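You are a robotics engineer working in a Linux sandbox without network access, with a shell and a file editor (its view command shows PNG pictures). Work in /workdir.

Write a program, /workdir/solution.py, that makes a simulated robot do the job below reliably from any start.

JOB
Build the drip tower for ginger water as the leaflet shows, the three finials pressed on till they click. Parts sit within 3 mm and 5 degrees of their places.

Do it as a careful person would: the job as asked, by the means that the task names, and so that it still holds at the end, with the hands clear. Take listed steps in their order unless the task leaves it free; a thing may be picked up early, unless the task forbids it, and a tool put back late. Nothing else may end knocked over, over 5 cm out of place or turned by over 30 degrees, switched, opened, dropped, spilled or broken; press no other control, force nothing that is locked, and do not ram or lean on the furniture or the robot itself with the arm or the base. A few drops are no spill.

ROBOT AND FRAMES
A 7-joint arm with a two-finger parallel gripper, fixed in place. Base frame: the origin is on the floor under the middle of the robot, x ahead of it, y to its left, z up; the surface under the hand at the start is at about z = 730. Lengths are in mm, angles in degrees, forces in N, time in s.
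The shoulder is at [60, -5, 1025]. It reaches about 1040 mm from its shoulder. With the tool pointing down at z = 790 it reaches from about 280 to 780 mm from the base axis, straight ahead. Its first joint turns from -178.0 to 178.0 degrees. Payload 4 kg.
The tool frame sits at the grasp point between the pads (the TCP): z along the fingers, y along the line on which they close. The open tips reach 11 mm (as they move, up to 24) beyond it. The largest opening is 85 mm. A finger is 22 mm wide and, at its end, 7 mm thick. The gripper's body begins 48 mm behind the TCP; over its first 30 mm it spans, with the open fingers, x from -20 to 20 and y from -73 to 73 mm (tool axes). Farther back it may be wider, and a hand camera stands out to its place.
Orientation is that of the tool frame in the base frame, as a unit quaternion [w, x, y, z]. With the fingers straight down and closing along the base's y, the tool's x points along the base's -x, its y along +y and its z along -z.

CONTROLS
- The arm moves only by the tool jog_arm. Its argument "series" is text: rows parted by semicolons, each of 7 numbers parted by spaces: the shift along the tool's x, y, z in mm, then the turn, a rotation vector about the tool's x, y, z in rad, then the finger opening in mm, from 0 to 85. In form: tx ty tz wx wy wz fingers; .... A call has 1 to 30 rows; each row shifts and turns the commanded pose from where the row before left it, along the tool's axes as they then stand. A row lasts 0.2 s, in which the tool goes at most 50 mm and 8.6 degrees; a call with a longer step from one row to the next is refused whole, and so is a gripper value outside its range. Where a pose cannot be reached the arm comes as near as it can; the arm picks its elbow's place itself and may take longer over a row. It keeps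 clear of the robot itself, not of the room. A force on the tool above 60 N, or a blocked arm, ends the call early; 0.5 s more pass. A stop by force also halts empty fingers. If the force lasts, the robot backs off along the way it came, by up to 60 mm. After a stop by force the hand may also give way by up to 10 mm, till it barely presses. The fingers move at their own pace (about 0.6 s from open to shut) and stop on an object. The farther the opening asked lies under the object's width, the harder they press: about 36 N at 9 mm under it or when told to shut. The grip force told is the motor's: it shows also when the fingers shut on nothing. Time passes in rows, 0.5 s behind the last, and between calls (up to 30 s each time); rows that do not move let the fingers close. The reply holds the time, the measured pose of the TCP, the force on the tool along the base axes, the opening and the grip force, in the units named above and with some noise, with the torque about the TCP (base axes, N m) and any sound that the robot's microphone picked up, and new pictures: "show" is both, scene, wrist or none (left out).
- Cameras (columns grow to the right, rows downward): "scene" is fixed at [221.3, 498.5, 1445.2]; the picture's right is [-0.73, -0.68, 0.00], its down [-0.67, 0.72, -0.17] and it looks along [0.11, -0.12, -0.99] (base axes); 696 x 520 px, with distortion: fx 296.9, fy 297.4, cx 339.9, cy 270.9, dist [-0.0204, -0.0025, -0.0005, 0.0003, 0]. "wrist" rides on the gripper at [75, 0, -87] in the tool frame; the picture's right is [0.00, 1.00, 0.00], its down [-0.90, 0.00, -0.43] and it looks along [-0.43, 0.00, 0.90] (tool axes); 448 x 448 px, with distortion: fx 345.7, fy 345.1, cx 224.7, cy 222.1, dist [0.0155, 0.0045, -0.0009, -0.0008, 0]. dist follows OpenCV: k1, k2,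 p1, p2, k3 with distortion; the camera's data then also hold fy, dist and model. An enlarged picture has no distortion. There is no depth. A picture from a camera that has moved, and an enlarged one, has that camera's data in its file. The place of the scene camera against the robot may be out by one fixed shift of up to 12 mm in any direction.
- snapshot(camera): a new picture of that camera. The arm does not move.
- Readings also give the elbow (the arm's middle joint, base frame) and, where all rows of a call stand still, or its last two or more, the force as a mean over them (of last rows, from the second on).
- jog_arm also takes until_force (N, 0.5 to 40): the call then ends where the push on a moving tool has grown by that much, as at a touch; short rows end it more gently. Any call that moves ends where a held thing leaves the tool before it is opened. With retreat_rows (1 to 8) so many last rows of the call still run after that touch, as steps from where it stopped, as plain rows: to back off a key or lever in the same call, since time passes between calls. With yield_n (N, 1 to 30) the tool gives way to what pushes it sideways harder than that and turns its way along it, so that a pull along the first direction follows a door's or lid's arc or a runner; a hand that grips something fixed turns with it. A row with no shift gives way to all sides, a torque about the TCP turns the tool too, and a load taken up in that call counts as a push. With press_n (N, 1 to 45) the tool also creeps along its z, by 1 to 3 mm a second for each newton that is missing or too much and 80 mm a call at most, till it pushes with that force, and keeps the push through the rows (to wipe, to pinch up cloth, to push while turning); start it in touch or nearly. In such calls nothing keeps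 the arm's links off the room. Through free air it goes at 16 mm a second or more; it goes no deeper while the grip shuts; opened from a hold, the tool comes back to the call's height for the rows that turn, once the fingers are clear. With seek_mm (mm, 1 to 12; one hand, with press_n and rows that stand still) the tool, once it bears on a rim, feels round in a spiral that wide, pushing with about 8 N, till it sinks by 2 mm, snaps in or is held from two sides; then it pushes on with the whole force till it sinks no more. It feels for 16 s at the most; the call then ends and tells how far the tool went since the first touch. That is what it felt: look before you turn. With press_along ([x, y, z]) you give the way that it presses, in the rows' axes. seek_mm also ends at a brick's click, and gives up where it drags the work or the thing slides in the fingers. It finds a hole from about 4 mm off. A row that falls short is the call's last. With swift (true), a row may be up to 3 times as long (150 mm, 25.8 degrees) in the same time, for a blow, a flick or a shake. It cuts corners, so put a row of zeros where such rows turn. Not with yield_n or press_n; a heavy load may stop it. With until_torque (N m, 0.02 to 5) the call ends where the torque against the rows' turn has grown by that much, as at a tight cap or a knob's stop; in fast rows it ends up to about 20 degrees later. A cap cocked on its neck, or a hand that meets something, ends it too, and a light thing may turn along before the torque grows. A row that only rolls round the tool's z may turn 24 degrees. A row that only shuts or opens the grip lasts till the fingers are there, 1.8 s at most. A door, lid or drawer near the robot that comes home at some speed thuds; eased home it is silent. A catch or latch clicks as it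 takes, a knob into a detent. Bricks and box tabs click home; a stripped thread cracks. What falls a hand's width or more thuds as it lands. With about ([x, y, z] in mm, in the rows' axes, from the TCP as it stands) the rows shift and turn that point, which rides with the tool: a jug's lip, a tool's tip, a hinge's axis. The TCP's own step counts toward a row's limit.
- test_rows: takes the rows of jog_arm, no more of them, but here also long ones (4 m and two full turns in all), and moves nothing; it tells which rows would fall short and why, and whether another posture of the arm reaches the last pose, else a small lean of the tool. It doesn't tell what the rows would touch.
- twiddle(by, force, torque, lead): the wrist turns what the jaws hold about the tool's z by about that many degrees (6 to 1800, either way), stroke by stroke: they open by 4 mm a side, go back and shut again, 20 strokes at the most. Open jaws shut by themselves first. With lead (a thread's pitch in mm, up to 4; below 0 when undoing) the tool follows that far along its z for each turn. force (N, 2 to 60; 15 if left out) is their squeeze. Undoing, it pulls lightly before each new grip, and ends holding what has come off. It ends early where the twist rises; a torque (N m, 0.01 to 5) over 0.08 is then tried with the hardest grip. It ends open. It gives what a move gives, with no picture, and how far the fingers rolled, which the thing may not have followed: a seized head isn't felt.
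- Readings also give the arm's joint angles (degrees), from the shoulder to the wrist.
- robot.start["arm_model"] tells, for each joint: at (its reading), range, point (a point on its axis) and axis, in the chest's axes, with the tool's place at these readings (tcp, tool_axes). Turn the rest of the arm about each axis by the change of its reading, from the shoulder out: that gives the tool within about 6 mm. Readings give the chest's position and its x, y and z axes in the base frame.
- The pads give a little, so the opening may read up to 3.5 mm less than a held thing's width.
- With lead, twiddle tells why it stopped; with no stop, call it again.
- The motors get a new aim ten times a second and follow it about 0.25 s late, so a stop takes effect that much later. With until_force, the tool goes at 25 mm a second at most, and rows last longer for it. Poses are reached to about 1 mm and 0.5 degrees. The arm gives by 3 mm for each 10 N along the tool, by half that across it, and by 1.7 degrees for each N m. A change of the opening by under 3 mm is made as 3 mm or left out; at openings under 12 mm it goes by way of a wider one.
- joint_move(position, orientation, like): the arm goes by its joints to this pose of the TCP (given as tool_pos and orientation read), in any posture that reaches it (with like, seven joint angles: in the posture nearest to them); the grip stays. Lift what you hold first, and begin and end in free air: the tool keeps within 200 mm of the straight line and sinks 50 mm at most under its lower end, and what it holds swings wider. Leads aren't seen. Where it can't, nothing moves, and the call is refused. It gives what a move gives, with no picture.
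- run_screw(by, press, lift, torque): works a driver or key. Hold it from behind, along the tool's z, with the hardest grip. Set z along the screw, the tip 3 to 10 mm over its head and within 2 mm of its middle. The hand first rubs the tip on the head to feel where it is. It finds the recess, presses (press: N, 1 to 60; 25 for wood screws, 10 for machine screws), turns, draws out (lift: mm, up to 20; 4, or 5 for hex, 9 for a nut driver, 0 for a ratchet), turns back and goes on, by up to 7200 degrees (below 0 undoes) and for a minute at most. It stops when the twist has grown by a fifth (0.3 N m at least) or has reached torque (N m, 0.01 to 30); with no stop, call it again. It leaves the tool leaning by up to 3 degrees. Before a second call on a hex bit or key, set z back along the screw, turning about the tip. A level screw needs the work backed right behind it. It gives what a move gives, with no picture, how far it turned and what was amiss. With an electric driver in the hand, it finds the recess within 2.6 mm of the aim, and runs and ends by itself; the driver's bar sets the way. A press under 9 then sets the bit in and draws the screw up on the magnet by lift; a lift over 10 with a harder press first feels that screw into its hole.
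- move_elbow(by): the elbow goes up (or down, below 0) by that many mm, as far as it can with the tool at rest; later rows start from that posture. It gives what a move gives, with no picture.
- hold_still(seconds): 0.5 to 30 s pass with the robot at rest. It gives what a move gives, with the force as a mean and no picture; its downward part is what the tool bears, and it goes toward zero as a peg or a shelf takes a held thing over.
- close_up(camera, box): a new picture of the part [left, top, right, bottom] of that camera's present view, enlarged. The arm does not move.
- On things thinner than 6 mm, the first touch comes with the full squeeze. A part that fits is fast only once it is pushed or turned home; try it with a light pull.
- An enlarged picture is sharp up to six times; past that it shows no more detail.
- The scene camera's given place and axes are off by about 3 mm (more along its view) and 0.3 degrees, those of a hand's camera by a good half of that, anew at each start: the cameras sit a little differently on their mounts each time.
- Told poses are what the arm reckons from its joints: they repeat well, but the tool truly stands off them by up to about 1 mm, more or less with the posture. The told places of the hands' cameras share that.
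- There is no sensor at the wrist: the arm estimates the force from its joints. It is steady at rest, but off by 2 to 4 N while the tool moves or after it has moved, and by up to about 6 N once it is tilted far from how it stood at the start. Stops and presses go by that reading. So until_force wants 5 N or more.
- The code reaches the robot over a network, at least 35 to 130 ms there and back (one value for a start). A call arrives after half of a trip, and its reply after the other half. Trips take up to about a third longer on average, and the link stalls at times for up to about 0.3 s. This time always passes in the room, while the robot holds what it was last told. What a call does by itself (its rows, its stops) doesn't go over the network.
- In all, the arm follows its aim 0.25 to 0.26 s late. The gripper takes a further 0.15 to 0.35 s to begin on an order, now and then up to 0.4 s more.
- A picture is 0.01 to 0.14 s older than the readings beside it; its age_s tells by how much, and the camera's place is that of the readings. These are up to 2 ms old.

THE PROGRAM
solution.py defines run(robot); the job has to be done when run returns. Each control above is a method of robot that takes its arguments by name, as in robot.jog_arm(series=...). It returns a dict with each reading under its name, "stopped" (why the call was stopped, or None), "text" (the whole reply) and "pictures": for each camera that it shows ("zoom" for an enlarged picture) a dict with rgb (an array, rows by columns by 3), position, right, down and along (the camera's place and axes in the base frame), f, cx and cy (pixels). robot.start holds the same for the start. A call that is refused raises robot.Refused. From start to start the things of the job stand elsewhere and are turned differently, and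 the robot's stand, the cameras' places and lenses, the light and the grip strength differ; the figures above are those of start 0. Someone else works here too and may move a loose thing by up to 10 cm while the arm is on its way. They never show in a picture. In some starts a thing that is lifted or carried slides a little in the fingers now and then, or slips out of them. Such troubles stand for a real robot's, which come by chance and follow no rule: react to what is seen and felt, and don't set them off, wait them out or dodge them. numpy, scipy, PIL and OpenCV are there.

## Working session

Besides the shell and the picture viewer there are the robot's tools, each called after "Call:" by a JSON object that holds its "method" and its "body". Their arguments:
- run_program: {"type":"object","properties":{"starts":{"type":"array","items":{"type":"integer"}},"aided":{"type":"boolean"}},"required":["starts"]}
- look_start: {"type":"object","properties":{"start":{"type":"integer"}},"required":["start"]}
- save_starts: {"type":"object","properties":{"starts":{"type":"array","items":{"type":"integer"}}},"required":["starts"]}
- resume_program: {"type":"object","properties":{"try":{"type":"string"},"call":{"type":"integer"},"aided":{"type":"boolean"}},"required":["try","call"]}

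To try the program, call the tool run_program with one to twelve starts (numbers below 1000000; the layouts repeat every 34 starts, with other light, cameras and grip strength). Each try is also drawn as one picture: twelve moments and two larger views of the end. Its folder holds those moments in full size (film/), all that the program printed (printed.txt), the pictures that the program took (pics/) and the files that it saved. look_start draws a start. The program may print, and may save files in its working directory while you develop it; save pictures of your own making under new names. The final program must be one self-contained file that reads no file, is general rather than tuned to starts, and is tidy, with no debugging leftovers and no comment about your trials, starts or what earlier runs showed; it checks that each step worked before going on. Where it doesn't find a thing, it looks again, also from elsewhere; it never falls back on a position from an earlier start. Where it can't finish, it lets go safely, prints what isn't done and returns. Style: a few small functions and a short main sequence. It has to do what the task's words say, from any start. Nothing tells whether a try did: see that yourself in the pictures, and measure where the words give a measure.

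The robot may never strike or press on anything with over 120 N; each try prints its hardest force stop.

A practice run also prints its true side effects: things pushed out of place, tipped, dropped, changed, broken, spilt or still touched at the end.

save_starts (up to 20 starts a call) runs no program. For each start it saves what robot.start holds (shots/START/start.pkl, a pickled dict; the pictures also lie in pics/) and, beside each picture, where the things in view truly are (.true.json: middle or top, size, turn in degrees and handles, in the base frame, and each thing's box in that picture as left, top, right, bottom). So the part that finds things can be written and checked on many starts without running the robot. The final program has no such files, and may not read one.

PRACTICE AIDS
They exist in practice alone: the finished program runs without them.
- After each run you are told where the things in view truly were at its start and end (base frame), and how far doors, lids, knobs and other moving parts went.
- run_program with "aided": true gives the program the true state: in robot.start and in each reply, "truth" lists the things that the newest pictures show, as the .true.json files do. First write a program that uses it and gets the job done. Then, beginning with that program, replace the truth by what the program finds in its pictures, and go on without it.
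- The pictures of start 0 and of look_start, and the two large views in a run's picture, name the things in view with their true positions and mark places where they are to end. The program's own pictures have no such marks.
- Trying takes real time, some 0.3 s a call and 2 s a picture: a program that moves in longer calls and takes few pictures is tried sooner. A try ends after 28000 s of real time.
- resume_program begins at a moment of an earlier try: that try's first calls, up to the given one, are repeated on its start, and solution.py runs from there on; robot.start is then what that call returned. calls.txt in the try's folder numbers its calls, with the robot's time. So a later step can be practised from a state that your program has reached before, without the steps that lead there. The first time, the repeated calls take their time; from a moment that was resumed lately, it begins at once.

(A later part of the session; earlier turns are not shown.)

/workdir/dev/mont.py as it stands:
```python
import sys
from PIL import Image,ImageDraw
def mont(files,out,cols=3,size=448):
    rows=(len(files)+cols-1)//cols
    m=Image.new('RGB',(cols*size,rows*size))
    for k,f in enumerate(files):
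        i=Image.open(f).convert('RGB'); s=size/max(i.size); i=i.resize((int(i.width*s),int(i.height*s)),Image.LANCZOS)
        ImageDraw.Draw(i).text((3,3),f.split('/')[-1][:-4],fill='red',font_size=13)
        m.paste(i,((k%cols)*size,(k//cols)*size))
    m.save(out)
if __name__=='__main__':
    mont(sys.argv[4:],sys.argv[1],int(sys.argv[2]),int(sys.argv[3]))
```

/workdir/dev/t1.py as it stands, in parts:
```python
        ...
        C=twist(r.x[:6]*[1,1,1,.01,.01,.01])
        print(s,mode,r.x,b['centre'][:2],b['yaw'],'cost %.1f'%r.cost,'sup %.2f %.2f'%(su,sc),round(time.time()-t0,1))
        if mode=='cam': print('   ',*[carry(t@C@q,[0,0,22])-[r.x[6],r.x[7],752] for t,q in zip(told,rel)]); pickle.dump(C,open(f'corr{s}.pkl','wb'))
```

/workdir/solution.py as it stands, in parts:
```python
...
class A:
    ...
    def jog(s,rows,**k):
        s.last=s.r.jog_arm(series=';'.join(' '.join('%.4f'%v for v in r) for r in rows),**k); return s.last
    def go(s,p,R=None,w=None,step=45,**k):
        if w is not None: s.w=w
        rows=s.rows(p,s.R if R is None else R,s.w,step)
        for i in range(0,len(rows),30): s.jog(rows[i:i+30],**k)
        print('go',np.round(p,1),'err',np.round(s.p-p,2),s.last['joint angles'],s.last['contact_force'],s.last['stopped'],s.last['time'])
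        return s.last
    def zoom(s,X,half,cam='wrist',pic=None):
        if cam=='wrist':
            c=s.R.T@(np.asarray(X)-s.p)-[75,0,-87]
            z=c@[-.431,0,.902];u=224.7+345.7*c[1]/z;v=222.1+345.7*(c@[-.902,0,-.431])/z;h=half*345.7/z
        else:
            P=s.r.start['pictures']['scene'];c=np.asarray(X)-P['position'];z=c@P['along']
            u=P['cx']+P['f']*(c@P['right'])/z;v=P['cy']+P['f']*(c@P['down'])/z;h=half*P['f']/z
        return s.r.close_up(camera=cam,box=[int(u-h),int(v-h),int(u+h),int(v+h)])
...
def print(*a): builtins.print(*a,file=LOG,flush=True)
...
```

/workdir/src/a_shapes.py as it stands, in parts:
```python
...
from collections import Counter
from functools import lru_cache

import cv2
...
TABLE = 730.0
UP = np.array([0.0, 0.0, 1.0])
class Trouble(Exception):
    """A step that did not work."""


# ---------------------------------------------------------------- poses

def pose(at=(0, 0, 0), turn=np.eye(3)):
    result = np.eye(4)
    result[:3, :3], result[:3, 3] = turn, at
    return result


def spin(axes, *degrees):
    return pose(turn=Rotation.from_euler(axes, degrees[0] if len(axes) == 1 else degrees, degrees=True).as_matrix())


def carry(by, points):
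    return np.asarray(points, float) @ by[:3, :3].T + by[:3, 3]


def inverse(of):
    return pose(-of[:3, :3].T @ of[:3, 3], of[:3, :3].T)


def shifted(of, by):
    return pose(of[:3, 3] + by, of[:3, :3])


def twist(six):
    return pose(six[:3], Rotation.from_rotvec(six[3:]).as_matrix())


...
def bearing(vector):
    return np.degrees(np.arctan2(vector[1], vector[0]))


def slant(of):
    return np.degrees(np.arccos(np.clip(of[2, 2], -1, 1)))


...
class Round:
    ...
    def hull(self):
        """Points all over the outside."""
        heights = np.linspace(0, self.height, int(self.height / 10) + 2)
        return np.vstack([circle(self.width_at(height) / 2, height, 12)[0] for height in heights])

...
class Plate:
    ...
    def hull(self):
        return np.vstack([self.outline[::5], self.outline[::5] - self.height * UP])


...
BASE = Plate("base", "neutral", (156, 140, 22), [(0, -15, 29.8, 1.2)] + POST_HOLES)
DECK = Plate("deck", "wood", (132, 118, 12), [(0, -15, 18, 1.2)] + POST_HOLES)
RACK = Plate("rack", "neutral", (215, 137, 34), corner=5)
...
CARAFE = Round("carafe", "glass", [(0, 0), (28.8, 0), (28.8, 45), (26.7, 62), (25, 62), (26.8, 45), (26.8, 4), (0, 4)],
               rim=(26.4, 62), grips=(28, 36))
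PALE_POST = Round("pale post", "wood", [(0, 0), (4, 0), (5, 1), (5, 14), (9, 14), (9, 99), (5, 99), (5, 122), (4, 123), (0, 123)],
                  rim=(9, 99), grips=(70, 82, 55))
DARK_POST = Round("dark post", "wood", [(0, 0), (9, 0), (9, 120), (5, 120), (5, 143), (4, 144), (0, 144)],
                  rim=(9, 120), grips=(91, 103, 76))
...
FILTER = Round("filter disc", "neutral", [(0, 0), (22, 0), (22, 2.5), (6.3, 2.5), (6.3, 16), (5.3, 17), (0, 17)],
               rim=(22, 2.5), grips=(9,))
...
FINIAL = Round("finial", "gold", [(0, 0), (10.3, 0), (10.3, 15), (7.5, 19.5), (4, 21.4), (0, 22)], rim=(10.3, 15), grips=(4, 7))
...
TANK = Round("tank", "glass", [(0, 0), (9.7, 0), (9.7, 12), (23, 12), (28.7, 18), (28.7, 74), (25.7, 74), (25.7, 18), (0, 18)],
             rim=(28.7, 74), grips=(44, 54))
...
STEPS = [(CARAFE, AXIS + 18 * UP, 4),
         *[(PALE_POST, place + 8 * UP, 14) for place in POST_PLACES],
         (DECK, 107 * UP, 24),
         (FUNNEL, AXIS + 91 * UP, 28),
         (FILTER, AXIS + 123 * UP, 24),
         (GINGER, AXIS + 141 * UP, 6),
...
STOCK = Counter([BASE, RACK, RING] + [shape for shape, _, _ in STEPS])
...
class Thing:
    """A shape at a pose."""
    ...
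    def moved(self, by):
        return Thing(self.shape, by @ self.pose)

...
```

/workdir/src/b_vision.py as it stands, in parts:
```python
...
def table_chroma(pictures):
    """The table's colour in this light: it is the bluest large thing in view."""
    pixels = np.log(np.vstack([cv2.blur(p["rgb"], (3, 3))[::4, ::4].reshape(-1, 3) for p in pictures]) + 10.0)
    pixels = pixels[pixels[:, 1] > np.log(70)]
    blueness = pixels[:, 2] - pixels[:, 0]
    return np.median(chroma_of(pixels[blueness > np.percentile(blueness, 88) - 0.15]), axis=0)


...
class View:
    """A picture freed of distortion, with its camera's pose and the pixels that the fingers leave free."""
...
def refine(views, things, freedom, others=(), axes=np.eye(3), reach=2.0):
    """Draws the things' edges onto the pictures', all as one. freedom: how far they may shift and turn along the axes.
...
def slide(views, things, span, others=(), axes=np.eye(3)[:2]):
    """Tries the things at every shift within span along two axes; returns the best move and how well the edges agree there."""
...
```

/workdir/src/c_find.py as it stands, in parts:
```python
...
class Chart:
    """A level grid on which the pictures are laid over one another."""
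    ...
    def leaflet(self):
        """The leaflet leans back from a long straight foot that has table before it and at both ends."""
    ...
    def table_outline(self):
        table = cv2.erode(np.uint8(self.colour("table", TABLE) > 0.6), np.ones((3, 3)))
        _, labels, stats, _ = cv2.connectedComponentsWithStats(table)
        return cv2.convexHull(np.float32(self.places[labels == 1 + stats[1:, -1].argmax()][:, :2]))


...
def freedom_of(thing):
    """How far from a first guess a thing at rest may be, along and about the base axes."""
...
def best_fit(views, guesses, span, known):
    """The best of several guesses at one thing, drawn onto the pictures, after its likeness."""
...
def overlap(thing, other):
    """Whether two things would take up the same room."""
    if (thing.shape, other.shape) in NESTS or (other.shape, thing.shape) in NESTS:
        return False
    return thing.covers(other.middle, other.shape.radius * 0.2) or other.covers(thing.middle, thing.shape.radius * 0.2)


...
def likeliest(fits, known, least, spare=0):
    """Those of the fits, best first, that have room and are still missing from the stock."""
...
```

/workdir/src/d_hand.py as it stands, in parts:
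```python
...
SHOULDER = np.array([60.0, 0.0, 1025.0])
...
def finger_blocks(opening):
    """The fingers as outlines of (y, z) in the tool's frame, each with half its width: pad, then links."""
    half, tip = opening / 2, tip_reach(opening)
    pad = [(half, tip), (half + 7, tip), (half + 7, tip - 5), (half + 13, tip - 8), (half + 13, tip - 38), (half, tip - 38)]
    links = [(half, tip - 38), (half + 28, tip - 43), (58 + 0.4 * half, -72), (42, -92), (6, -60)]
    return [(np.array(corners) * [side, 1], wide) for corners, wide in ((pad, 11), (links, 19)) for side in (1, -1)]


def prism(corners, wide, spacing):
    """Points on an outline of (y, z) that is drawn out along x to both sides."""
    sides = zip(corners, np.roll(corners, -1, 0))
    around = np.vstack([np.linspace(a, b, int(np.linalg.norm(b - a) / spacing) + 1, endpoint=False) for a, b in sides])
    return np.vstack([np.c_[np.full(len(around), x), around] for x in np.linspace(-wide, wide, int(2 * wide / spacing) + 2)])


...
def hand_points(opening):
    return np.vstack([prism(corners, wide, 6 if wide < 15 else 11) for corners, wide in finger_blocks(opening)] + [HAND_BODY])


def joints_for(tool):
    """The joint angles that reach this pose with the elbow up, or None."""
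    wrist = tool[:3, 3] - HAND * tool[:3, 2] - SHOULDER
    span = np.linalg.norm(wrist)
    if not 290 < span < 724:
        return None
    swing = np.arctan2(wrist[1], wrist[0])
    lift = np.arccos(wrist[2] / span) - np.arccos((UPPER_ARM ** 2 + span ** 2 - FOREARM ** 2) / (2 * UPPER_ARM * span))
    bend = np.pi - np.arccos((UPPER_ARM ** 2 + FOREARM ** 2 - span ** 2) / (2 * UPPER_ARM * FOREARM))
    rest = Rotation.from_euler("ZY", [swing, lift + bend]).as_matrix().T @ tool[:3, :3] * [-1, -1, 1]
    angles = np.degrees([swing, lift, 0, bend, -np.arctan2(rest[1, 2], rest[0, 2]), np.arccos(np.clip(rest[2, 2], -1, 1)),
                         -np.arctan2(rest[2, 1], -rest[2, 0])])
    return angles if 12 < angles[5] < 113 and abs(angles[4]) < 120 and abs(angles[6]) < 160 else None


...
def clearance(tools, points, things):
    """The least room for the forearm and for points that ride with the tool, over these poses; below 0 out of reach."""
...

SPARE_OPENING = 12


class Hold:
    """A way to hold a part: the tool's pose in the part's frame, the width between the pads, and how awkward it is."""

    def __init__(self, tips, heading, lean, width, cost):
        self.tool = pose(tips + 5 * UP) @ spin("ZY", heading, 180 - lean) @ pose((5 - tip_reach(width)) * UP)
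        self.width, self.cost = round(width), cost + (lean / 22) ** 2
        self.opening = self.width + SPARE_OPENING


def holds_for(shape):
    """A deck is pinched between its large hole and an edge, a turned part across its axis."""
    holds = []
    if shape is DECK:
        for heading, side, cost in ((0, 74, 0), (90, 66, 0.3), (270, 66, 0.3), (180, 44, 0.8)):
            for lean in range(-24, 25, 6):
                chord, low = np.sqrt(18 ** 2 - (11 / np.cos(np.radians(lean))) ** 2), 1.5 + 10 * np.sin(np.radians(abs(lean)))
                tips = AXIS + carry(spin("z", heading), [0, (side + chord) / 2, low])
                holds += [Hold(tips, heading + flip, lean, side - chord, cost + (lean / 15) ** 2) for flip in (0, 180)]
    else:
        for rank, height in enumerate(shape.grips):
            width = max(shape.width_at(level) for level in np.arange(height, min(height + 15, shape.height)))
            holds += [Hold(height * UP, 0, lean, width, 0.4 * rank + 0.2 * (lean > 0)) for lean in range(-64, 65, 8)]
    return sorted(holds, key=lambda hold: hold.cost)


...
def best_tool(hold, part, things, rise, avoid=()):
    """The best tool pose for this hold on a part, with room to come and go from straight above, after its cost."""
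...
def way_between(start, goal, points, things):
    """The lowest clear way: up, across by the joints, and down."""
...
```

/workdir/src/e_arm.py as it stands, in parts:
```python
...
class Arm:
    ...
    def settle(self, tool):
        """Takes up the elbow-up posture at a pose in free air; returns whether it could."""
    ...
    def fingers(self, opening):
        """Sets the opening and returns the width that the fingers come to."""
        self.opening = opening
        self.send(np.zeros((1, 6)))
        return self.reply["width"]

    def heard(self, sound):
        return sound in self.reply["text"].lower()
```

```bash
cd /workdir; cat > src/f_bench.py <<'E'


# ---------------------------------------------------------------- keeping track of the table

SEARCH_ORDER = [((BASE, DECK, RACK), standing_guesses),
                ([shape for shape in STOCK if isinstance(shape, Round) and shape.colour != "glass"], standing_guesses),
                ((TANK, CARAFE), standing_guesses),
                (list(STOCK), lying_guesses)]
POSSIBLE, LIKELY, SURE = 0.2, 0.3, 0.5  # likenesses


def facing(point, lean, roll, distance):
    """The tool pointing at a point from a distance, leaning away from the shoulder and rolled about its own axis."""
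    return pose(point) @ spin("ZYZ", bearing(point - SHOULDER) + 180, 180 + lean, roll) @ pose(-distance * UP)


class Bench:
    """The arm with its camera, and the things known to be on the table."""

    def __init__(self, robot):
        self.robot, self.arm = robot, Arm(robot)
        self.tint, self.correction, self.table = None, None, None
        self.loose, self.tower, self.held = [], [], None
        first = self.view((robot.start["pictures"]["wrist"], []))
        self.lens, self.mount, self.frame = first.lens, inverse(self.arm.at) @ first.told, np.array(first.free.shape[::-1])

    @property
    def things(self):
        return self.tower + self.loose

    def shot(self, point=None, span=None):
        """A picture from the hand, enlarged round a point if one is given, with the corners of the fingers."""
        if point is None:
            picture = self.robot.snapshot(camera="wrist")["pictures"]["wrist"]
        else:
            seen = self.lens @ carry(inverse(self.arm.at @ self.mount), point)
            half = int(np.clip(span * self.lens[0, 0] / seen[2], self.frame.min() / 10, self.frame.min() / 2 - 1))
            middle = np.clip(seen[:2] / seen[2], half, self.frame - half - 1).astype(int)
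            picture = self.robot.close_up(camera="wrist", box=np.r_[middle - half, middle + half].tolist())["pictures"]["zoom"]
        blocks = [prism(corners, wide, 100) for corners, wide in finger_blocks(self.arm.reply["width"])]
        return picture, [carry(self.arm.at, np.vstack([points + 1.5 * way for way in np.r_[np.eye(3), -np.eye(3)]])) for points in blocks]

    def view(self, shot):
        return View(shot[0], self.tint, np.eye(4) if self.correction is None else self.correction, shot[1])

    def look(self, point=None, span=None):
        return self.view(self.shot(point, span))

    def riding(self):
        """Points all over the hand and what it holds, in the tool's frame."""
        points = hand_points(round(self.arm.reply["width"]))
        return points if self.held is None else np.vstack([points, carry(self.held.pose, self.held.shape.hull())])

    def move(self, way, **options):
        arrived = self.arm.jog(way, **options)
        log("  move", arrived, self.arm.at[:3, 3], self.arm.reply["stopped"], self.arm.reply["contact_force"], self.arm.reply["width"], self.arm.reply["time"]) if not arrived else 0  # DEV
        if self.held is not None and (self.arm.reply["width"] < self.held.width - 5 or "left the tool" in str(self.arm.reply["stopped"])):
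            name, self.held = self.held.shape.name, None
            raise Lost(f"the {name} slipped out of the fingers")
        return arrived

    def travel(self, goal):
        up, across, down = way_between(self.arm.aim, goal, self.riding(), self.things)
        arrived = self.move(up[1:] + across[1:])
        log("  travel z %.0f" % across[0][2, 3], np.array(self.arm.reply["joint angles"]) - joints_for(down[0]), joints_for(down[0]))  # DEV
        if not (self.arm.settle(down[0]) or arrived) or not self.move(down[1:]):
            raise Trouble("the arm was held up on its way")

    def can_stand(self, tool):
        return clearance([tool], self.riding(), self.things) > 25

    def inspect(self, point, span, angles):
        """Enlarged pictures of a point from several (lean, roll) of the tool."""
        views = []
        for lean, roll in angles:
            tools = (facing(point, lean + more, roll, distance) for more in (0, 10, 20, 30) for distance in (190, 260, 330))
            tool = next((tool for tool in tools if tool[2, 3] > TABLE + 200 and self.can_stand(tool)), None)
            if tool is not None:
                self.travel(tool)
                views.append(self.look(point, span))
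        return views

    def overview(self, offset):
        """Pictures of the whole table from two arcs above it."""
        shots = []
        for radius, bearings in ((420, np.linspace(78, -50, 7)), (660, np.linspace(-52, 76, 8))):
            for angle in bearings + offset:
                spot = SHOULDER * [1, 1, 0] + carry(spin("z", angle), [radius, 0, 0])
                tools = (facing(spot + height * UP, 20, 0, 0) for height in (1070, 1130, 1190))
                tool = next(filter(self.can_stand, tools), None)
                if tool is not None:
                    self.travel(tool) if self.things or not self.arm.settle(tool) else None
                    shots.append(self.shot())
        return shots

    def calibrate(self, base):
        """Finds how the camera really sits on the hand, from how the base seems to shift as the hand turns round it."""
        views = self.inspect(base.middle, 105, ((5, -120), (5, 0), (5, 120), (20, 60), (20, -60)))
        seen = []
        for view in views:
            fit = base.moved(slide([view], [base], 10)[0])
            move, support = refine([view], [fit], [5, 5, 5, 1, 1, 2])
            seen += [(view.told, carry(inverse(view.told) @ move @ fit.pose, BASE.hull()))] * int(support > 0.35)
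        if len(seen) < 4:
            raise Lost("the base is not where it was")

        def parts(guess):
            return twist(guess[:6] * [2, 2, 2, 0.003, 0.003, 0.003]), base.pose @ pose([*guess[6:8], 0]) @ spin("z", guess[8])

        def misfit(guess):
            correction, place = parts(guess)
            errors = [carry(told @ correction, points) - carry(place, BASE.hull()) for told, points in seen]
            return np.r_[np.ravel(errors) / (0.3 * np.sqrt(len(errors[0]))), guess[:6]]

        fit = least_squares(misfit, np.zeros(9))
        log("calibrate", fit.x * [2, 2, 2, .3, .3, .3, 1, 1, 1], "cost %.1f" % fit.cost, len(seen))  # DEV
        self.correction, base.pose = parts(fit.x)

    def candidates(self, views, chart, shape, guesser):
        guesses = (entry for entry in guesser(chart, shape, self.things)
                   if cv2.pointPolygonTest(self.table, np.float32(entry[0][0].middle[:2]), True) > -10
                   and not any(overlap(entry[0][0], thing) for thing in self.things))
        count = 12 if shape in (PALE_POST, DARK_POST) and guesser is standing_guesses else STOCK[shape] + 3
        return [best_fit(views, *entry, self.things) for entry in islice(guesses, count)]

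    def missing(self, shape):
        return STOCK[shape] - sum(thing.shape is shape for thing in self.things)

    def find(self, views, chart, shapes, guesser):
        """Adds the missing things of these shapes; where the pictures leave doubt, it looks closer first."""
        fits = [fit for shape in shapes if self.missing(shape) for fit in self.candidates(views, chart, shape, guesser)]
        for score, thing in likeliest(fits, self.things, POSSIBLE, spare=1):
            sure = [other for rating, other in likeliest(fits, self.things, SURE) if other.shape is thing.shape]
            if score < SURE and len(sure) < self.missing(thing.shape) and isinstance(thing.shape, Round):
                close = self.inspect(thing.middle, thing.shape.reach + 20, ((15, -70), (15, 70)))
                fits = [best_fit(close, [fit[1]], 8, self.things) if np.linalg.norm(fit[1].middle - thing.middle) < 25 else fit
                        for fit in fits]
                log("  inspected", thing.shape.name, "%.2f" % score, thing.middle, [(t.shape.name, round(s, 2)) for s, t in fits if np.linalg.norm(t.middle - thing.middle) < 25])  # DEV
        log("found", *("%s %.2f %s t%.0f|" % (t.shape.name, s, t.pose[:3, 3].round(), slant(t.pose)) for s, t in likeliest(fits, self.things, LIKELY)))  # DEV
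        self.loose += [thing for _, thing in likeliest(fits, self.things, LIKELY)]

    def survey(self, offset=0):
        """Looks over the whole table and finds anew all that is not in the tower."""
        shots = self.overview(offset)
        self.tint = table_chroma([picture for picture, _ in shots])
        views = [self.view(shot) for shot in shots]
        coarse = Chart(views, (600, 150), 800, 4.0)
        self.table, self.loose = coarse.table_outline(), [coarse.leaflet()]
        if not self.tower:
            self.find(views, coarse, [BASE], standing_guesses)
            if self.missing(BASE):
                raise Lost("the base is not to be seen")
            self.calibrate(self.loose[-1])
            self.tower, views = [self.loose.pop()], [self.view(shot) for shot in shots]
        fine = Chart(views, (600, 150), 700)
        for shapes, guesser in SEARCH_ORDER:
            self.find(views, coarse if BASE in shapes and guesser is standing_guesses else fine, shapes, guesser)
E
cat > src/g_build.py <<'E'


# ---------------------------------------------------------------- building

HOVER = 25
IN_HAND = [3, 0.3, 3, 0.3, 4, 0.3]  # how a part may shift and turn between the pads, in the tool's axes


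def plan_transfer(bench, parts, seat, avoid):
    """The easiest way to bring one of the parts to the seat: the part, the hold, and the tool's poses at both ends."""
    best = np.inf, None
    for hold in holds_for(seat.shape):
        place_cost, place = best_tool(hold, seat, bench.things, 70) if hold.cost < best[0] else (np.inf, None)
        for part in parts:
            if hold.cost + place_cost < best[0]:
                cost, pick = best_tool(hold, part, [thing for thing in bench.things if thing is not part], 100, avoid)
                best = min(best, (hold.cost + place_cost + cost, (part, hold, pick, place)), key=lambda entry: entry[0])
    log("plan cost %.1f" % best[0], best[1] and ("slant %.0f %.0f w %d" % (180 - slant(best[1][2]), 180 - slant(best[1][3]), best[1][1].width), best[1][1].tool[:3, 3]))  # DEV
    return best[1]


def sight(bench, part, span):
    """Looks at a part at rest and corrects its pose; returns the move that this took."""
    others = [thing for thing in bench.things if thing is not part]
    score, fit = best_fit([bench.look(part.middle, part.shape.reach + 15)], [part], span, others)
    log("  sight %.2f" % score, fit.middle - part.middle, "t%.1f" % slant(fit.pose))  # DEV
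    if score < LIKELY:
        raise Lost(f"the {part.shape.name} is not where it was")
    move, part.pose = fit.pose @ inverse(part.pose), fit.pose
    return move


def pick_up(bench, part, hold, tool):
    arm = bench.arm
    arm.fingers(hold.opening)
    bench.travel(shifted(tool, 100 * UP))
    tool = sight(bench, part, 10) @ tool
    bench.move([shifted(tool, 100 * UP)])
    if not bench.move([tool], step=5, until_force=9):
        raise Lost(f"the fingers met something beside the {part.shape.name}")
    sight(bench, part, 3) if part.shape is not DECK else 0
    width = arm.fingers(0)
    log("  width", width, hold.width, arm.at[:3, 3] - tool[:3, 3])  # DEV
    if abs(width - hold.width) > 4:
        raise Lost(f"the fingers did not close on the {part.shape.name}")
    bench.loose.remove(part)
    bench.held = Thing(part.shape, inverse(arm.at) @ part.pose)
    bench.held.pose[1, 3] = inverse(hold.tool)[1, 3]
    bench.held.width = width
    check_hold(bench)  # DEV
    bench.move([shifted(arm.aim, 20 * UP)], step=7)
    bench.move([shifted(tool, 100 * UP)], step=20)


def check_hold(bench):
    """Measures how the part sits between the pads."""
    at = bench.arm.at
    part = bench.held.moved(at)
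    views = [bench.look(part.middle, part.shape.reach + 12)]
    move, support = refine(views, [part], IN_HAND, axes=at[:3, :3])
    fit = inverse(at) @ move @ part.pose
    d = fit @ inverse(bench.held.pose); log("  hold %.2f" % support, carry(fit, part.shape.middle) - bench.held.middle, np.degrees(Rotation.from_matrix(d[:3, :3]).as_rotvec()), "foot", fit[:3, 3] - bench.held.pose[:3, 3])  # DEV
    return fit


def check_tower(bench, point, span):
    """Measures where the tower stands, by its edges round a point."""
    held = [bench.held.moved(bench.arm.at)] if bench.held else []
    move, support = refine([bench.look(point, span)], bench.tower, [2, 2, 0.01, 0.01, 0.01, 0.5], held + bench.loose)
    log("  tower %.2f" % support, carry(move, point) - point, "%.2f" % bearing(move[:, 0]))  # DEV
    for thing in bench.tower:
        thing.pose = move @ thing.pose


def set_down(bench, hold, tool, depth):
    arm, base = bench.arm, bench.tower[0]
    place = inverse(base.pose) @ tool @ inverse(hold.tool)
    bench.travel(shifted(tool, (depth + HOVER) * UP))
    check_hold(bench)
    if hold.shape is not DECK:
        check_tower(bench, (base.pose @ place)[:3, 3] + depth * UP, 55)
    goal = base.pose @ place @ inverse(bench.held.pose)
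    bench.move([shifted(goal, (depth + HOVER) * UP)])
    bench.move([shifted(goal, (depth + 3) * UP)], step=5, until_force=9)
    log("  over", arm.at[:3, 3] - goal[:3, 3], arm.reply["contact_force"])  # DEV
    bench.move([shifted(goal, -1.5 * UP)], step=2.5, until_force=12)
    log("  in", arm.at[:3, 3] - goal[:3, 3], arm.reply["contact_force"], arm.reply["text"][-200:] if arm.heard("sound") else "")  # DEV
    if hold.shape is FINIAL:
        for _ in range(9):
            bench.move([shifted(arm.aim, -2 * UP)], step=1)
            log("  press", arm.at[:3, 3] - goal[:3, 3], arm.reply["contact_force"], {k: v for k, v in arm.reply.items() if "sound" in k or "heard" in k}, arm.heard("click"))  # DEV
            if arm.heard("click") or arm.reply["contact_force"][2] > 45:
                break
        arm.aim = arm.aim
        bench.move([shifted(goal, 0 * UP)])
    bench.held = None
    log("  open", arm.fingers(hold.opening), arm.reply["contact_force"])  # DEV
    bench.move([shifted(goal, 70 * UP)], step=10)
    part = Thing(hold.shape, base.pose @ place)
    bench.tower.append(part)
    view = bench.look(part.middle, part.shape.reach + 25)
    move, support = refine([view], [part], [2, 2, 2, 2, 2, 1], bench.things)
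    log("  placed %.2f" % support, carry(move, part.middle) - part.middle, "t%.1f" % slant(move))  # DEV


def run(robot):
    bench = Bench(robot)
    bench.arm.jog([shifted(bench.arm.at, max(0, 1070 - bench.arm.at[2, 3]) * UP)])
    bench.survey()
    for shape, place, depth in STEPS:
        log("==", shape.name, bench.arm.reply["time"])  # DEV
        seat = Thing(shape, bench.tower[0].pose @ pose(place + 6 * UP * (shape is FILTER)))
        part, hold, pick, tool = plan_transfer(bench, [thing for thing in bench.loose if thing.shape is shape], seat, ())
        pick_up(bench, part, hold, pick)
        set_down(bench, hold, tool, depth)
E
python3 - <<'E'
s=open('/workdir/src/a_shapes.py').read()
s=s.replace('''    """A step that did not work."""
''','''    """A step that did not work."""


class Lost(Trouble):
    """A step that did not work, after which the table has to be looked over again."""


LOG = open("log.txt", "w")  # DEV
np.set_printoptions(precision=1, suppress=True, linewidth=200)  # DEV
def log(*a): print(*a, file=LOG, flush=True)  # DEV
''',1).replace("from functools import lru_cache","from functools import lru_cache\nfrom itertools import islice")
open('/workdir/src/a_shapes.py','w').write(s)
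s=open('/workdir/src/d_hand.py').read()
s=s.replace('''SPARE_OPENING = 12


class Hold''','class Hold').replace("def __init__(self, tips, heading, lean, width, cost):","def __init__(self, shape, tips, heading, lean, width, cost):")
s=s.replace("self.width, self.cost = round(width), cost + (lean / 22) ** 2","self.shape, self.width, self.cost = shape, round(width), cost + (lean / 22) ** 2")
s=s.replace("self.width + SPARE_OPENING","self.width + (5 if shape is FILTER else 12)").replace("Hold(tips, heading","Hold(shape, tips, heading").replace("Hold(height * UP","Hold(shape, height * UP")
open('/workdir/src/d_hand.py','w').write(s)
E
cat > build.sh <<'E'
#!/bin/bash
# ./build.sh -> dev build with logging; ./build.sh final -> clean build
cd /workdir
if [ "$1" = final ]; then cat src/*.py | grep -v '# DEV$' > solution.py; else cat src/*.py > solution.py; fi
python3 -c "import ast;ast.parse(open('/workdir/solution.py').read())" && wc -l solution.py
E
chmod +x build.sh; ./build.sh
```

```text
1126 solution.py
```

Call:
{"method": "run_program", "body": {"starts": [5]}}

```text
start 5: the program crashed; ended at 342 s after 180 calls; force stops 0; side effects: none; picture: runs/012_start5/film.png
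truly, at the start (base frame, mm): tower base middle [536.0, 329.0, 741.0], turned 131.0 degrees; pale post middle [176.0, 514.0, 811.0], turned -47.0 degrees; dark post middle [222.0, 556.0, 814.0], turned -47.0 degrees; pale post middle [211.0, 477.0, 811.0], turned -47.0 degrees; dark post middle [256.0, 520.0, 814.0], turned -47.0 degrees; pale post middle [245.0, 441.0, 811.0], turned -47.0 degrees; dark post middle [290.0, 484.0, 814.0], turned -47.0 degrees; tower deck middle [273.0, 714.0, 746.0], turned 172.0 degrees; tower deck middle [418.0, 545.0, 748.0], turned -40.0 degrees; ginger basket middle [714.0, 95.0, 747.0], turned 38.0 degrees; cumin basket middle [803.0, -49.0, 743.0], turned 127.0 degrees; lemon peel basket middle [763.0, 335.0, 743.0], turned -4.0 degrees; carafe middle [381.0, 267.0, 761.0], turned 77.0 degrees; drip funnel middle [283.0, 395.0, 764.0], turned -47.0 degrees; filter disc middle [684.0, -52.0, 738.0], turned 122.0 degrees; drip valve middle [339.0, 447.0, 760.0], turned -47.0 degrees
truly, at the end (base frame, mm): tower base middle [536.0, 329.0, 741.0], turned 131.0 degrees; pale post middle [502.0, 299.0, 799.0], turned 174.0 degrees; dark post middle [222.0, 556.0, 814.0], turned -47.0 degrees; pale post middle [604.0, 318.0, 800.0], turned 159.0 degrees; dark post middle [256.0, 520.0, 814.0], turned -47.0 degrees; pale post middle [537.0, 397.0, 800.0], turned 174.0 degrees; dark post middle [290.0, 484.0, 814.0], turned -47.0 degrees; tower deck middle [273.0, 714.0, 746.0], turned 172.0 degrees; tower deck middle [536.0, 329.0, 843.0], turned 130.0 degrees; ginger basket middle [714.0, 95.0, 747.0], turned 38.0 degrees; cumin basket middle [803.0, -49.0, 743.0], turned 127.0 degrees; lemon peel basket middle [763.0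, 335.0, 743.0], turned -4.0 degrees; carafe middle [547.0, 337.0, 779.0], turned -63.0 degrees; drip funnel middle [283.0, 395.0, 764.0], turned -47.0 degrees; filter disc middle [684.0, -52.0, 738.0], turned 122.0 degrees; drip valve middle [339.0, 447.0, 760.0], turned -47.0 degrees
Traceback (most recent call last):
  File "solution.py", line 1125, in run
    pick_up(bench, part, hold, pick)
    ~~~~~~~^^^^^^^^^^^^^^^^^^^^^^^^^
  File "solution.py", line 1052, in pick_up
    sight(bench, part, 3) if part.shape is not DECK else 0
    ~~~~~^^^^^^^^^^^^^^^^
  File "solution.py", line 1039, in sight
    raise Lost(f"the {part.shape.name} is not where it was")
<run_path>.Lost: the funnel is not where it was
```

```bash
cd /workdir; cat runs/012_start5/log.txt | cut -c1-400; wc -l src/*
```

```text
found base 0.66 [535. 330. 730.] t0|
  travel z 1070 [-10.4   1.7 -18.3  -0.8  12.9   1.2  -9.5] [ 34.8  36.    0.   77.9  -0.   61.2 120. ]
  travel z 930 [ 15.9   1.7  28.5   0.5 -19.6   2.5  14.8] [34.8 36.   0.  77.9 -0.  61.2  0. ]
  travel z 930 [ 16.1   1.4  28.6   1.  -19.8   2.   15. ] [  34.8   36.     0.    77.9   -0.    61.2 -120. ]
  travel z 930 [-10.8   0.6 -13.6  -0.3   6.5  -0.   -5.9] [ 34.8  15.2   0.  104.4  -0.   40.4 -60. ]
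  travel z 985 [-21.1   2.3 -27.   -1.1  13.4   1.5 -12.1] [ 34.8  15.2   0.  104.4  -0.   40.4  60. ]
calibrate [ 0.9  0.2 -3.7 -0.1 -0.1 -0.2 -1.1  0.1  0.1] cost 6.9 5
found deck 0.82 [417. 546. 744.] t1| deck 0.78 [272. 714. 741.] t7| rack 0.73 [258. 476. 730.] t0|
found lid 0.77 [765. 173. 730.] t0| pale post 0.70 [210. 478. 750.] t0| pale post 0.69 [175. 514. 750.] t0| finial 0.68 [512. 185. 730.] t0| dark post 0.67 [289. 484. 742.] t0| dark post 0.66 [220. 557. 742.] t0| ring 0.66 [670. 249. 730.] t0| finial 0.65 [468. 206. 730.] t0| ginger basket 0.65 [713.  97. 730.] t0| lemon peel basket 0.64 [762. 336. 730.] t0| dark post 0.64 [255. 520. 742.] t0| fin
  travel z 985 [-4.6  0.  -5.1  0.1  1.6 -0.2 -1.7] [ 39.9   6.2   0.  123.3  -0.   35.5  70. ]
  travel z 945 [12.4 -0.4 14.   0.5 -3.2 -0.1  3.7] [ 39.9   6.2   0.  123.3   0.   35.5 -70. ]
  inspected carafe 0.45 [380.  267.5 761. ] [('tank', np.float64(0.27)), ('carafe', np.float64(0.63))]
  travel z 945 [-12.6   1.3 -17.   -0.6  10.1   0.7  -8.3] [12.5 22.2  0.  99.5 -0.  43.3 70. ]
  travel z 951 [ 23.9   1.8  33.6   1.1 -20.3   2.1  18.1] [ 12.5  22.2   0.   99.5  -0.   43.3 -70. ]
  inspected tank 0.37 [602.6 120.  767. ] [('tank', np.float64(0.48)), ('carafe', np.float64(0.34))]
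found carafe 0.63 [380. 267. 730.] t0| tank 0.48 [602. 119. 730.] t0|
found
== carafe 116.6
plan cost 0.0 ('slant 0 0 w 58', array([-0. ,  0. , 47.4]))
  travel z 951 [-19.1   2.7 -26.7  -0.7  15.1   1.4 -14.5] [ 39.9  24.6   0.  105.1  -0.   50.3   5.1]
  sight 0.61 [ 0.2 -0.1  0. ] t0.0
  sight 0.48 [-0.5 -1.1  0. ] t0.0
  width 56.0 58 [ 0.   0.1 -1. ]
  hold 0.65 [ 1.1 -0.3 -1.4] [ 0.2 -0.   0. ] foot [ 1.1 -0.4 -1.4]
  travel z 897 [ 0.6  0.   1.6  0.1 -1.4 -0.1  1. ] [34.9 46.2  0.  66.7 -0.  67.1  5.8]
  hold 0.64 [ 0.8 -0.2 -1. ] [ 0.3 -0.1 -0. ] foot [ 0.8 -0.4 -1. ]
  tower 0.54 [-0.1 -1.   0. ] -0.25
  over [-0.5  0.3  5.7] [1.6, -1.7, 0.1]
  in [0.3 0.7 0.3] [0.1, -1.4, 4.7] 
  open 70.7 [0.5, -1.3, 0.8]
  placed 0.58 [-0.8 -0.1 -0.2] t1.8
== pale post 154.2
plan cost 0.0 ('slant 0 0 w 18', array([-0. ,  0. , 93.9]))
  travel z 924 [ -6.9   0.6 -12.   -0.3   7.6   0.2  -5.8] [77.3 34.2  0.  78.3  0.  67.6 12.7]
  sight 0.79 [ 0.2 -0.7  0. ] t0.0
  sight 0.80 [ 0.1 -1.1  0. ] t0.0
  width 17.6 18 [-0.3  0.1 -1. ]
  hold 0.78 [ 0.6 -0.6 -0.5] [-0.4  0.3 -0. ] foot [ 0.9 -0.1 -0.5]
  travel z 1044 [ 6.5  0.1 12.4  0.6 -6.4  0.   4.4] [34.1 31.4  0.  62.9 -0.  85.7  6.3]
  hold 0.78 [ 0.1 -0.7 -0.6] [-0.3  0.3 -0. ] foot [ 0.4 -0.4 -0.6]
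  tower 0.50 [-0.7 -0.9  0. ] 0.10
  over [ 0.2 -0.4 16.5] [0.9, -0.1, 1.3]
  in [0.2 1.  0.1] [1.5, 0.8, 3.7] 
  open 30.4 [0.2, -1.2, 0.6]
  placed 0.80 [-0.1  1.7 -0.2] t0.3
== pale post 201.2
plan cost 0.0 ('slant 0 0 w 18', array([-0. ,  0. , 93.9]))
  travel z 921 [ -8.7   1.2 -14.   -0.6   8.3   0.5  -6.6] [72.6 30.9  0.  84.1 -0.  65.  17.4]
  sight 0.80 [ 0.1 -0.8  0. ] t0.0
  sight 0.79 [ 0.  -0.6  0. ] t0.0
  width 17.6 18 [-0.1 -0.2 -1.2]
  hold 0.79 [ 0.5 -0.5 -0.4] [-0.3  0.3  0. ] foot [ 0.9 -0.2 -0.4]
  travel z 1044 [  3.4  -0.3  13.7   0.9 -10.5  -0.1   3.8] [ 30.3  49.6   0.   29.   -0.  101.5  -4.8]
  hold 0.72 [-0.5 -0.2 -0.3] [-0.1  0.3  0. ] foot [-0.3 -0.1 -0.3]
  tower 0.71 [ 0.6  1.3 -0. ] 0.16
  over [ 0.6  0.6 17.5] [0.1, 0.8, 0.6]
  in [ 0.7  0.7 -0.2] [0.1, 0.1, 1.6] 
  open 30.4 [0.1, 0.3, -0.4]
  placed 0.81 [-0.1  0.2  0.9] t0.1
== pale post 242.9
plan cost 0.0 ('slant 0 0 w 18', array([-0. ,  0. , 93.9]))
  travel z 921 [ -8.    0.7 -11.8  -0.5   6.2   0.4  -5.2] [67.3 28.1  0.  88.9 -0.  63.  -7.3]
  sight 0.75 [-0.4 -0.6  0. ] t0.0
  sight 0.72 [-0.4 -0.6  0. ] t0.0
  width 18.0 18 [ 0.6 -0.1  0.2]
  hold 0.70 [ 0.7 -0.6 -0.6] [ 0.   0.1 -0. ] foot [ 0.8 -0.6 -0.6]
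  travel z 1004 [ 1.7  0.2  5.  -0.4 -3.5  0.4  1.7] [39.9 46.5  0.  42.5 -0.  91.   0.8]
  hold 0.78 [-0.  -0.2 -0. ] [ 0.1  0.3 -0. ] foot [ 0.3 -0.3 -0. ]
  tower 0.66 [ 0.3  0.3 -0. ] -0.07
  over [-0.1  0.6 16.9] [0.4, -1.1, 0.3]
  in [0.4 1.  0.2] [0.9, -0.4, 3.1] 
  open 30.4 [1.4, 0.1, 1.3]
  placed 0.79 [-0.6  0.5  0.2] t0.2
== deck 281.8
plan cost 2.3 ('slant 1 0 w 60', array([-0. , 29.1, 20.5]))
  travel z 922 [ -2.7   0.6 -12.6  -0.3  11.1   0.1  -3.1] [57.  61.1  0.  27.9  0.8 91.3 83.3]
  sight 0.80 [ 0.5 -0.5 -1.5] t0.4
  width 59.2 60 [-0.6  0.2  0.7]
  hold 0.80 [ 1.1 -0.7 -0.7] [-0.2  0.2  0.6] foot [ 1.1 -0.6 -0.7]
  travel z 923 [ 20.3   3.4  38.6   0.8 -25.8   4.6  19.4] [ 34.4  38.    0.   74.7  -0.   67.4 -83.8]
  hold 0.78 [-0.8  0.2 -0.4] [-0.2  0.   0.6] foot [-0.8  0.2 -0.4]
  over [-0.2 -0.1 27.5] [1.6, 0.5, -1.5]
  in [-0.1 -0.2  0.3] [-0.3, -0.7, 3.3] 
  open 72.4 [-0.3, -0.2, -0.7]
  placed 0.68 [-0.2 -0.1  0.8] t0.1
== funnel 325.5
plan cost 0.0 ('slant 0 0 w 54', array([-0. ,  0. , 55.3]))
  travel z 928 [-18.8   3.4 -28.3  -1.   18.4   2.4 -16.4] [60.6 29.1  0.  98.6  0.  52.3 -0.6]
  sight 0.50 [-0.5 -1.1  0. ] t0.0
  sight 0.22 [ 0.6  0.8 -0. ] t0.0
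  282 src/a_shapes.py
  190 src/b_vision.py
  162 src/c_find.py
  164 src/d_hand.py
   56 src/e_arm.py
  157 src/f_bench.py
  115 src/g_build.py
 1126 total
```

```bash
cd /workdir; rm -f v/a.png; python3 dev/mont.py v/a.png 5 360 $(ls runs/012_start5/pics/*zoom.png | tail -15)
```

```text
(no output)
```

View /workdir/v/a.png

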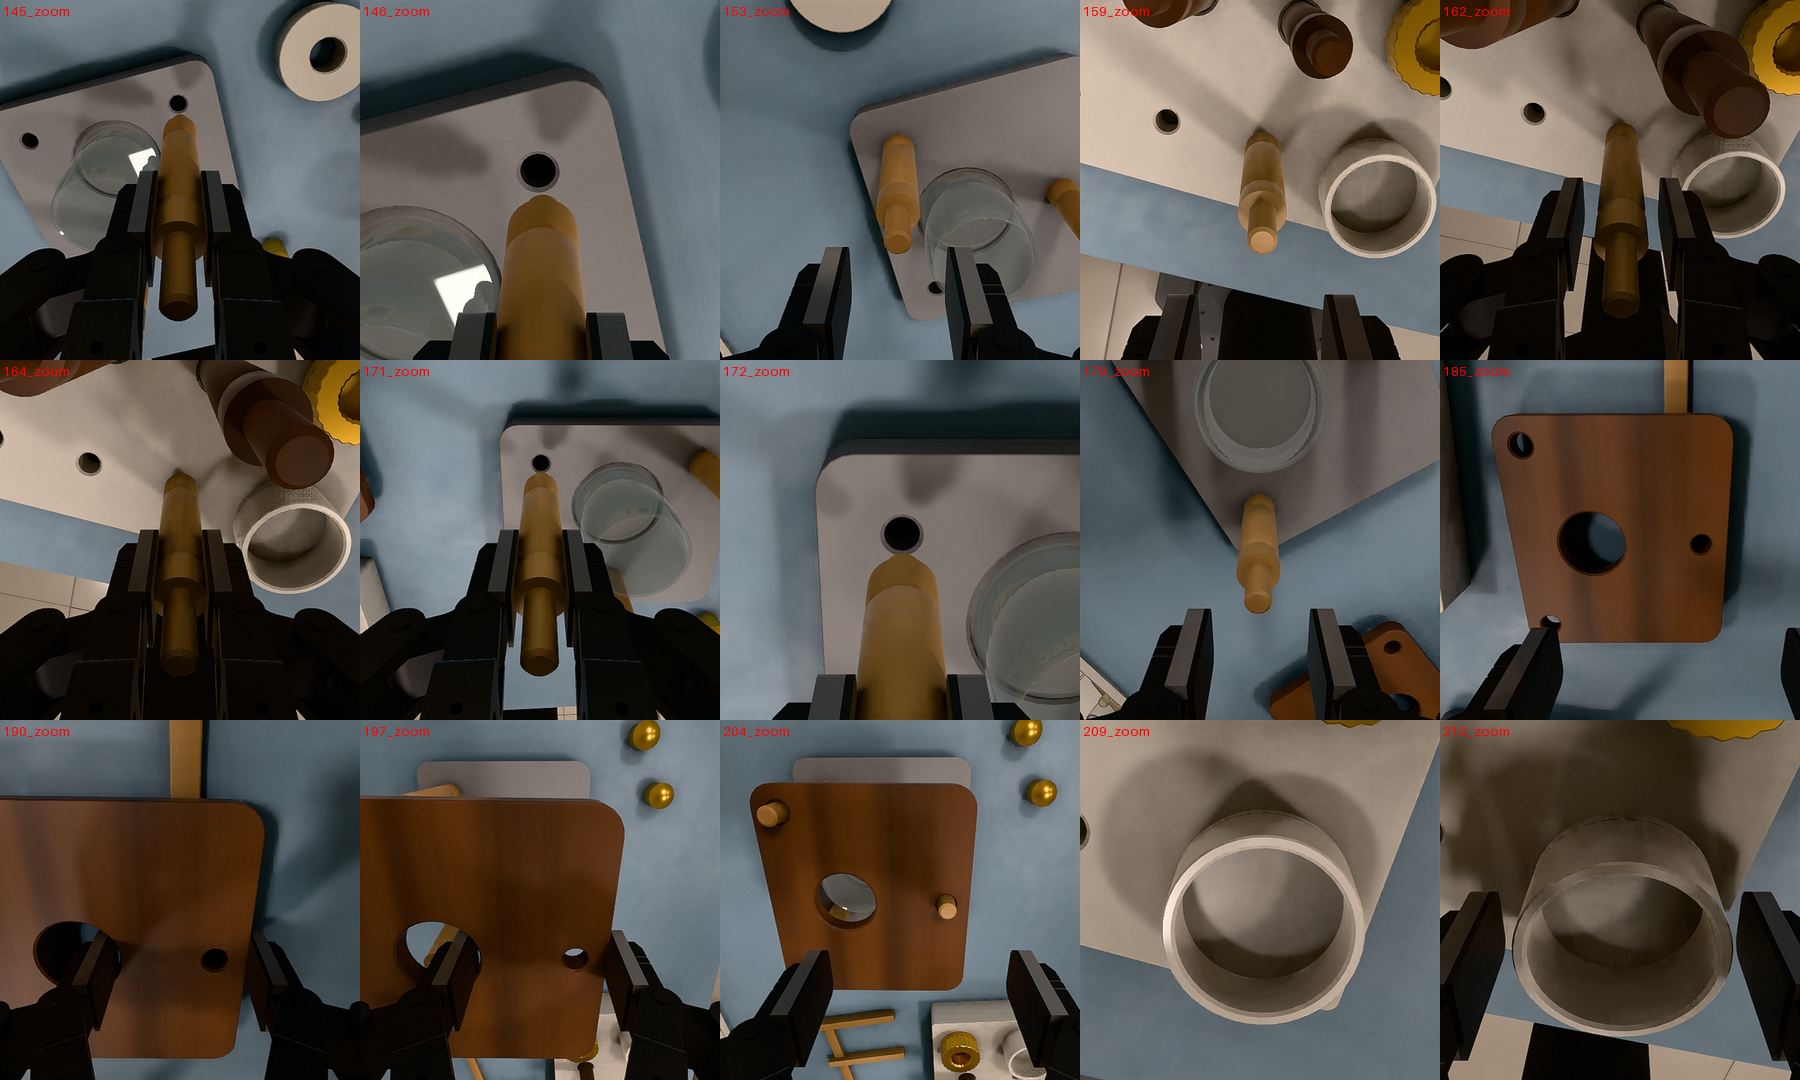

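```bash
cd /workdir; python3 - <<'E'
s=open('/workdir/src/g_build.py').read()
s=s.replace('''    score, fit = best_fit([bench.look(part.middle, part.shape.reach + 15)], [part], span, others)
''','''    views = [bench.look(part.middle, part.shape.reach + 15)]
    fit = part.moved(slide(views, [part], span, others)[0])
    move, score = refine(views, [fit], freedom_of(fit), others)
    fit = fit.moved(move)
''')
open('/workdir/src/g_build.py','w').write(s)
E
sed -i 's/^        log("  travel z.*DEV$//' src/f_bench.py; ./build.sh
```

```text
1129 solution.py
```

Call:
{"method": "run_program", "body": {"starts": [5]}}

```text
start 5: the program crashed; ended at 361 s after 195 calls; force stops 0; side effects: none; picture: runs/013_start5/film.png
truly, at the start (base frame, mm): tower base middle [536.0, 329.0, 741.0], turned 131.0 degrees; pale post middle [176.0, 514.0, 811.0], turned -47.0 degrees; dark post middle [222.0, 556.0, 814.0], turned -47.0 degrees; pale post middle [211.0, 477.0, 811.0], turned -47.0 degrees; dark post middle [256.0, 520.0, 814.0], turned -47.0 degrees; pale post middle [245.0, 441.0, 811.0], turned -47.0 degrees; dark post middle [290.0, 484.0, 814.0], turned -47.0 degrees; tower deck middle [273.0, 714.0, 746.0], turned 172.0 degrees; tower deck middle [418.0, 545.0, 748.0], turned -40.0 degrees; ginger basket middle [714.0, 95.0, 747.0], turned 38.0 degrees; cumin basket middle [803.0, -49.0, 743.0], turned 127.0 degrees; lemon peel basket middle [763.0, 335.0, 743.0], turned -4.0 degrees; carafe middle [381.0, 267.0, 761.0], turned 77.0 degrees; drip funnel middle [283.0, 395.0, 764.0], turned -47.0 degrees; filter disc middle [684.0, -52.0, 738.0], turned 122.0 degrees; drip valve middle [339.0, 447.0, 760.0], turned -47.0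 degrees
truly, at the end (base frame, mm): tower base middle [536.0, 329.0, 741.0], turned 131.0 degrees; pale post middle [502.0, 299.0, 799.0], turned 174.0 degrees; dark post middle [221.0, 556.0, 814.0], turned -47.0 degrees; pale post middle [604.0, 318.0, 800.0], turned 159.0 degrees; dark post middle [256.0, 520.0, 814.0], turned -47.0 degrees; pale post middle [537.0, 397.0, 800.0], turned 173.0 degrees; dark post middle [290.0, 484.0, 814.0], turned -47.0 degrees; tower deck middle [273.0, 714.0, 746.0], turned 172.0 degrees; tower deck middle [536.0, 329.0, 843.0], turned 130.0 degrees; lemon peel basket middle [763.0, 335.0, 743.0], turned -4.0 degrees; drip funnel middle [547.0, 337.0, 849.0], turned 174.0 degrees; filter disc middle [684.0, -52.0, 738.0], turned 122.0 degrees; drip valve middle [339.0, 447.0, 760.0], turned -47.0 degrees; water tank middle [604.0, 119.0, 766.0], turned -109.0 degrees; finial middle [513.0, 183.0, 741.0], turned 138.0 degrees; finial middle [469.0, 204.0, 741.0], turned -1.0 degrees
Traceback (most recent call last):
  File "solution.py", line 1127, in run
    part, hold, pick, tool = plan_transfer(bench, [thing for thing in bench.loose if thing.shape is shape], seat, ())
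    ^^^^^^^^^^^^^^^^^^^^^^
TypeError: cannot unpack non-iterable NoneType object
```

```bash
cd /workdir; sed -n '/== funnel/,$p' $(ls -d runs/*_start5 | tail -1)/log.txt | cut -c1-300
```

```text
== funnel 322.2
plan cost 0.0 ('slant 0 0 w 54', array([-0. ,  0. , 55.3]))
  sight 0.49 [-0.2 -1.2  0. ] t0.0
  sight 0.43 [-0.8  0.6 -0. ] t0.0
  width 53.6 54 [-0.2  0.2 -0.4]
  hold 0.67 [ 1.6 -0.8 -2.3] [-0.2 -0.3  0. ] foot [ 1.5 -0.6 -2.3]
  hold 0.71 [ 1.  -0.7 -2.1] [-0.2 -0.5 -0. ] foot [ 0.8 -0.6 -2.1]
  tower 0.49 [ 0.1 -0.2  0. ] -0.66
  over [-0.5  0.3 30.9] [0.1, -0.1, 1.4]
  in [-0.3  0.4  0. ] [1.0, 0.1, 1.2] 
  open 66.1 [0.2, 0.9, -0.8]
  placed 0.75 [-0.8 -1.3  3.7] t0.2
== filter disc 360.9
plan cost inf None
```

```bash
cd /workdir; python3 - <<'E'
s=open('/workdir/src/g_build.py').read()
s=s.replace("best_tool(hold, seat, bench.things, 70)","best_tool(hold, seat, [t for t in bench.things if not (t.shape is FUNNEL and seat.shape is FILTER)], 70)")
s=s.replace("pose(place + 6 * UP * (shape is FILTER))","pose(place)")
open('/workdir/src/g_build.py','w').write(s)
E
./build.sh
```

```text
1129 solution.py
```

Call:
{"method": "run_program", "body": {"starts": [5]}}

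```text
start 5: the program crashed; ended at 407 s after 219 calls; force stops 0; side effects: none; picture: runs/014_start5/film.png
truly, at the start (base frame, mm): tower base middle [536.0, 329.0, 741.0], turned 131.0 degrees; pale post middle [176.0, 514.0, 811.0], turned -47.0 degrees; dark post middle [222.0, 556.0, 814.0], turned -47.0 degrees; pale post middle [211.0, 477.0, 811.0], turned -47.0 degrees; dark post middle [256.0, 520.0, 814.0], turned -47.0 degrees; pale post middle [245.0, 441.0, 811.0], turned -47.0 degrees; dark post middle [290.0, 484.0, 814.0], turned -47.0 degrees; tower deck middle [273.0, 714.0, 746.0], turned 172.0 degrees; tower deck middle [418.0, 545.0, 748.0], turned -40.0 degrees; ginger basket middle [714.0, 95.0, 747.0], turned 38.0 degrees; cumin basket middle [803.0, -49.0, 743.0], turned 127.0 degrees; lemon peel basket middle [763.0, 335.0, 743.0], turned -4.0 degrees; carafe middle [381.0, 267.0, 761.0], turned 77.0 degrees; drip funnel middle [283.0, 395.0, 764.0], turned -47.0 degrees; filter disc middle [684.0, -52.0, 738.0], turned 122.0 degrees; drip valve middle [339.0, 447.0, 760.0], turned -47.0 degrees
truly, at the end (base frame, mm): tower base middle [536.0, 329.0, 741.0], turned 131.0 degrees; pale post middle [502.0, 299.0, 799.0], turned 174.0 degrees; dark post middle [221.0, 556.0, 814.0], turned -47.0 degrees; pale post middle [604.0, 318.0, 799.0], turned 159.0 degrees; dark post middle [256.0, 520.0, 814.0], turned -47.0 degrees; pale post middle [536.0, 397.0, 799.0], turned 174.0 degrees; dark post middle [290.0, 483.0, 814.0], turned -47.0 degrees; tower deck middle [273.0, 714.0, 746.0], turned 172.0 degrees; tower deck middle [536.0, 329.0, 843.0], turned 130.0 degrees; lemon peel basket middle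 [763.0, 335.0, 743.0], turned -4.0 degrees; drip funnel middle [547.0, 338.0, 849.0], turned 174.0 degrees; filter disc middle [546.0, 338.0, 861.0], turned -17.0 degrees; drip valve middle [338.0, 447.0, 760.0], turned -47.0 degrees; water tank middle [604.0, 119.0, 766.0], turned -109.0 degrees; tank lid middle [767.0, 172.0, 744.0], turned -70.0 degrees; finial middle [513.0, 183.0, 741.0], turned 138.0 degrees
Traceback (most recent call last):
  File "solution.py", line 1128, in run
    pick_up(bench, part, hold, pick)
    ~~~~~~~^^^^^^^^^^^^^^^^^^^^^^^^^
  File "solution.py", line 1050, in pick_up
    bench.travel(shifted(tool, 100 * UP))
    ~~~~~~~~~~~~^^^^^^^^^^^^^^^^^^^^^^^^^
  File "solution.py", line 917, in travel
    up, across, down = way_between(self.arm.aim, goal, self.riding(), self.things)
                       ~~~~~~~~~~~^^^^^^^^^^^^^^^^^^^^^^^^^^^^^^^^^^^^^^^^^^^^^^^^
  File "solution.py", line 797, in way_between
    raise Trouble("there is no clear way for the hand")
<run_path>.Trouble: there is no clear way for the hand
```

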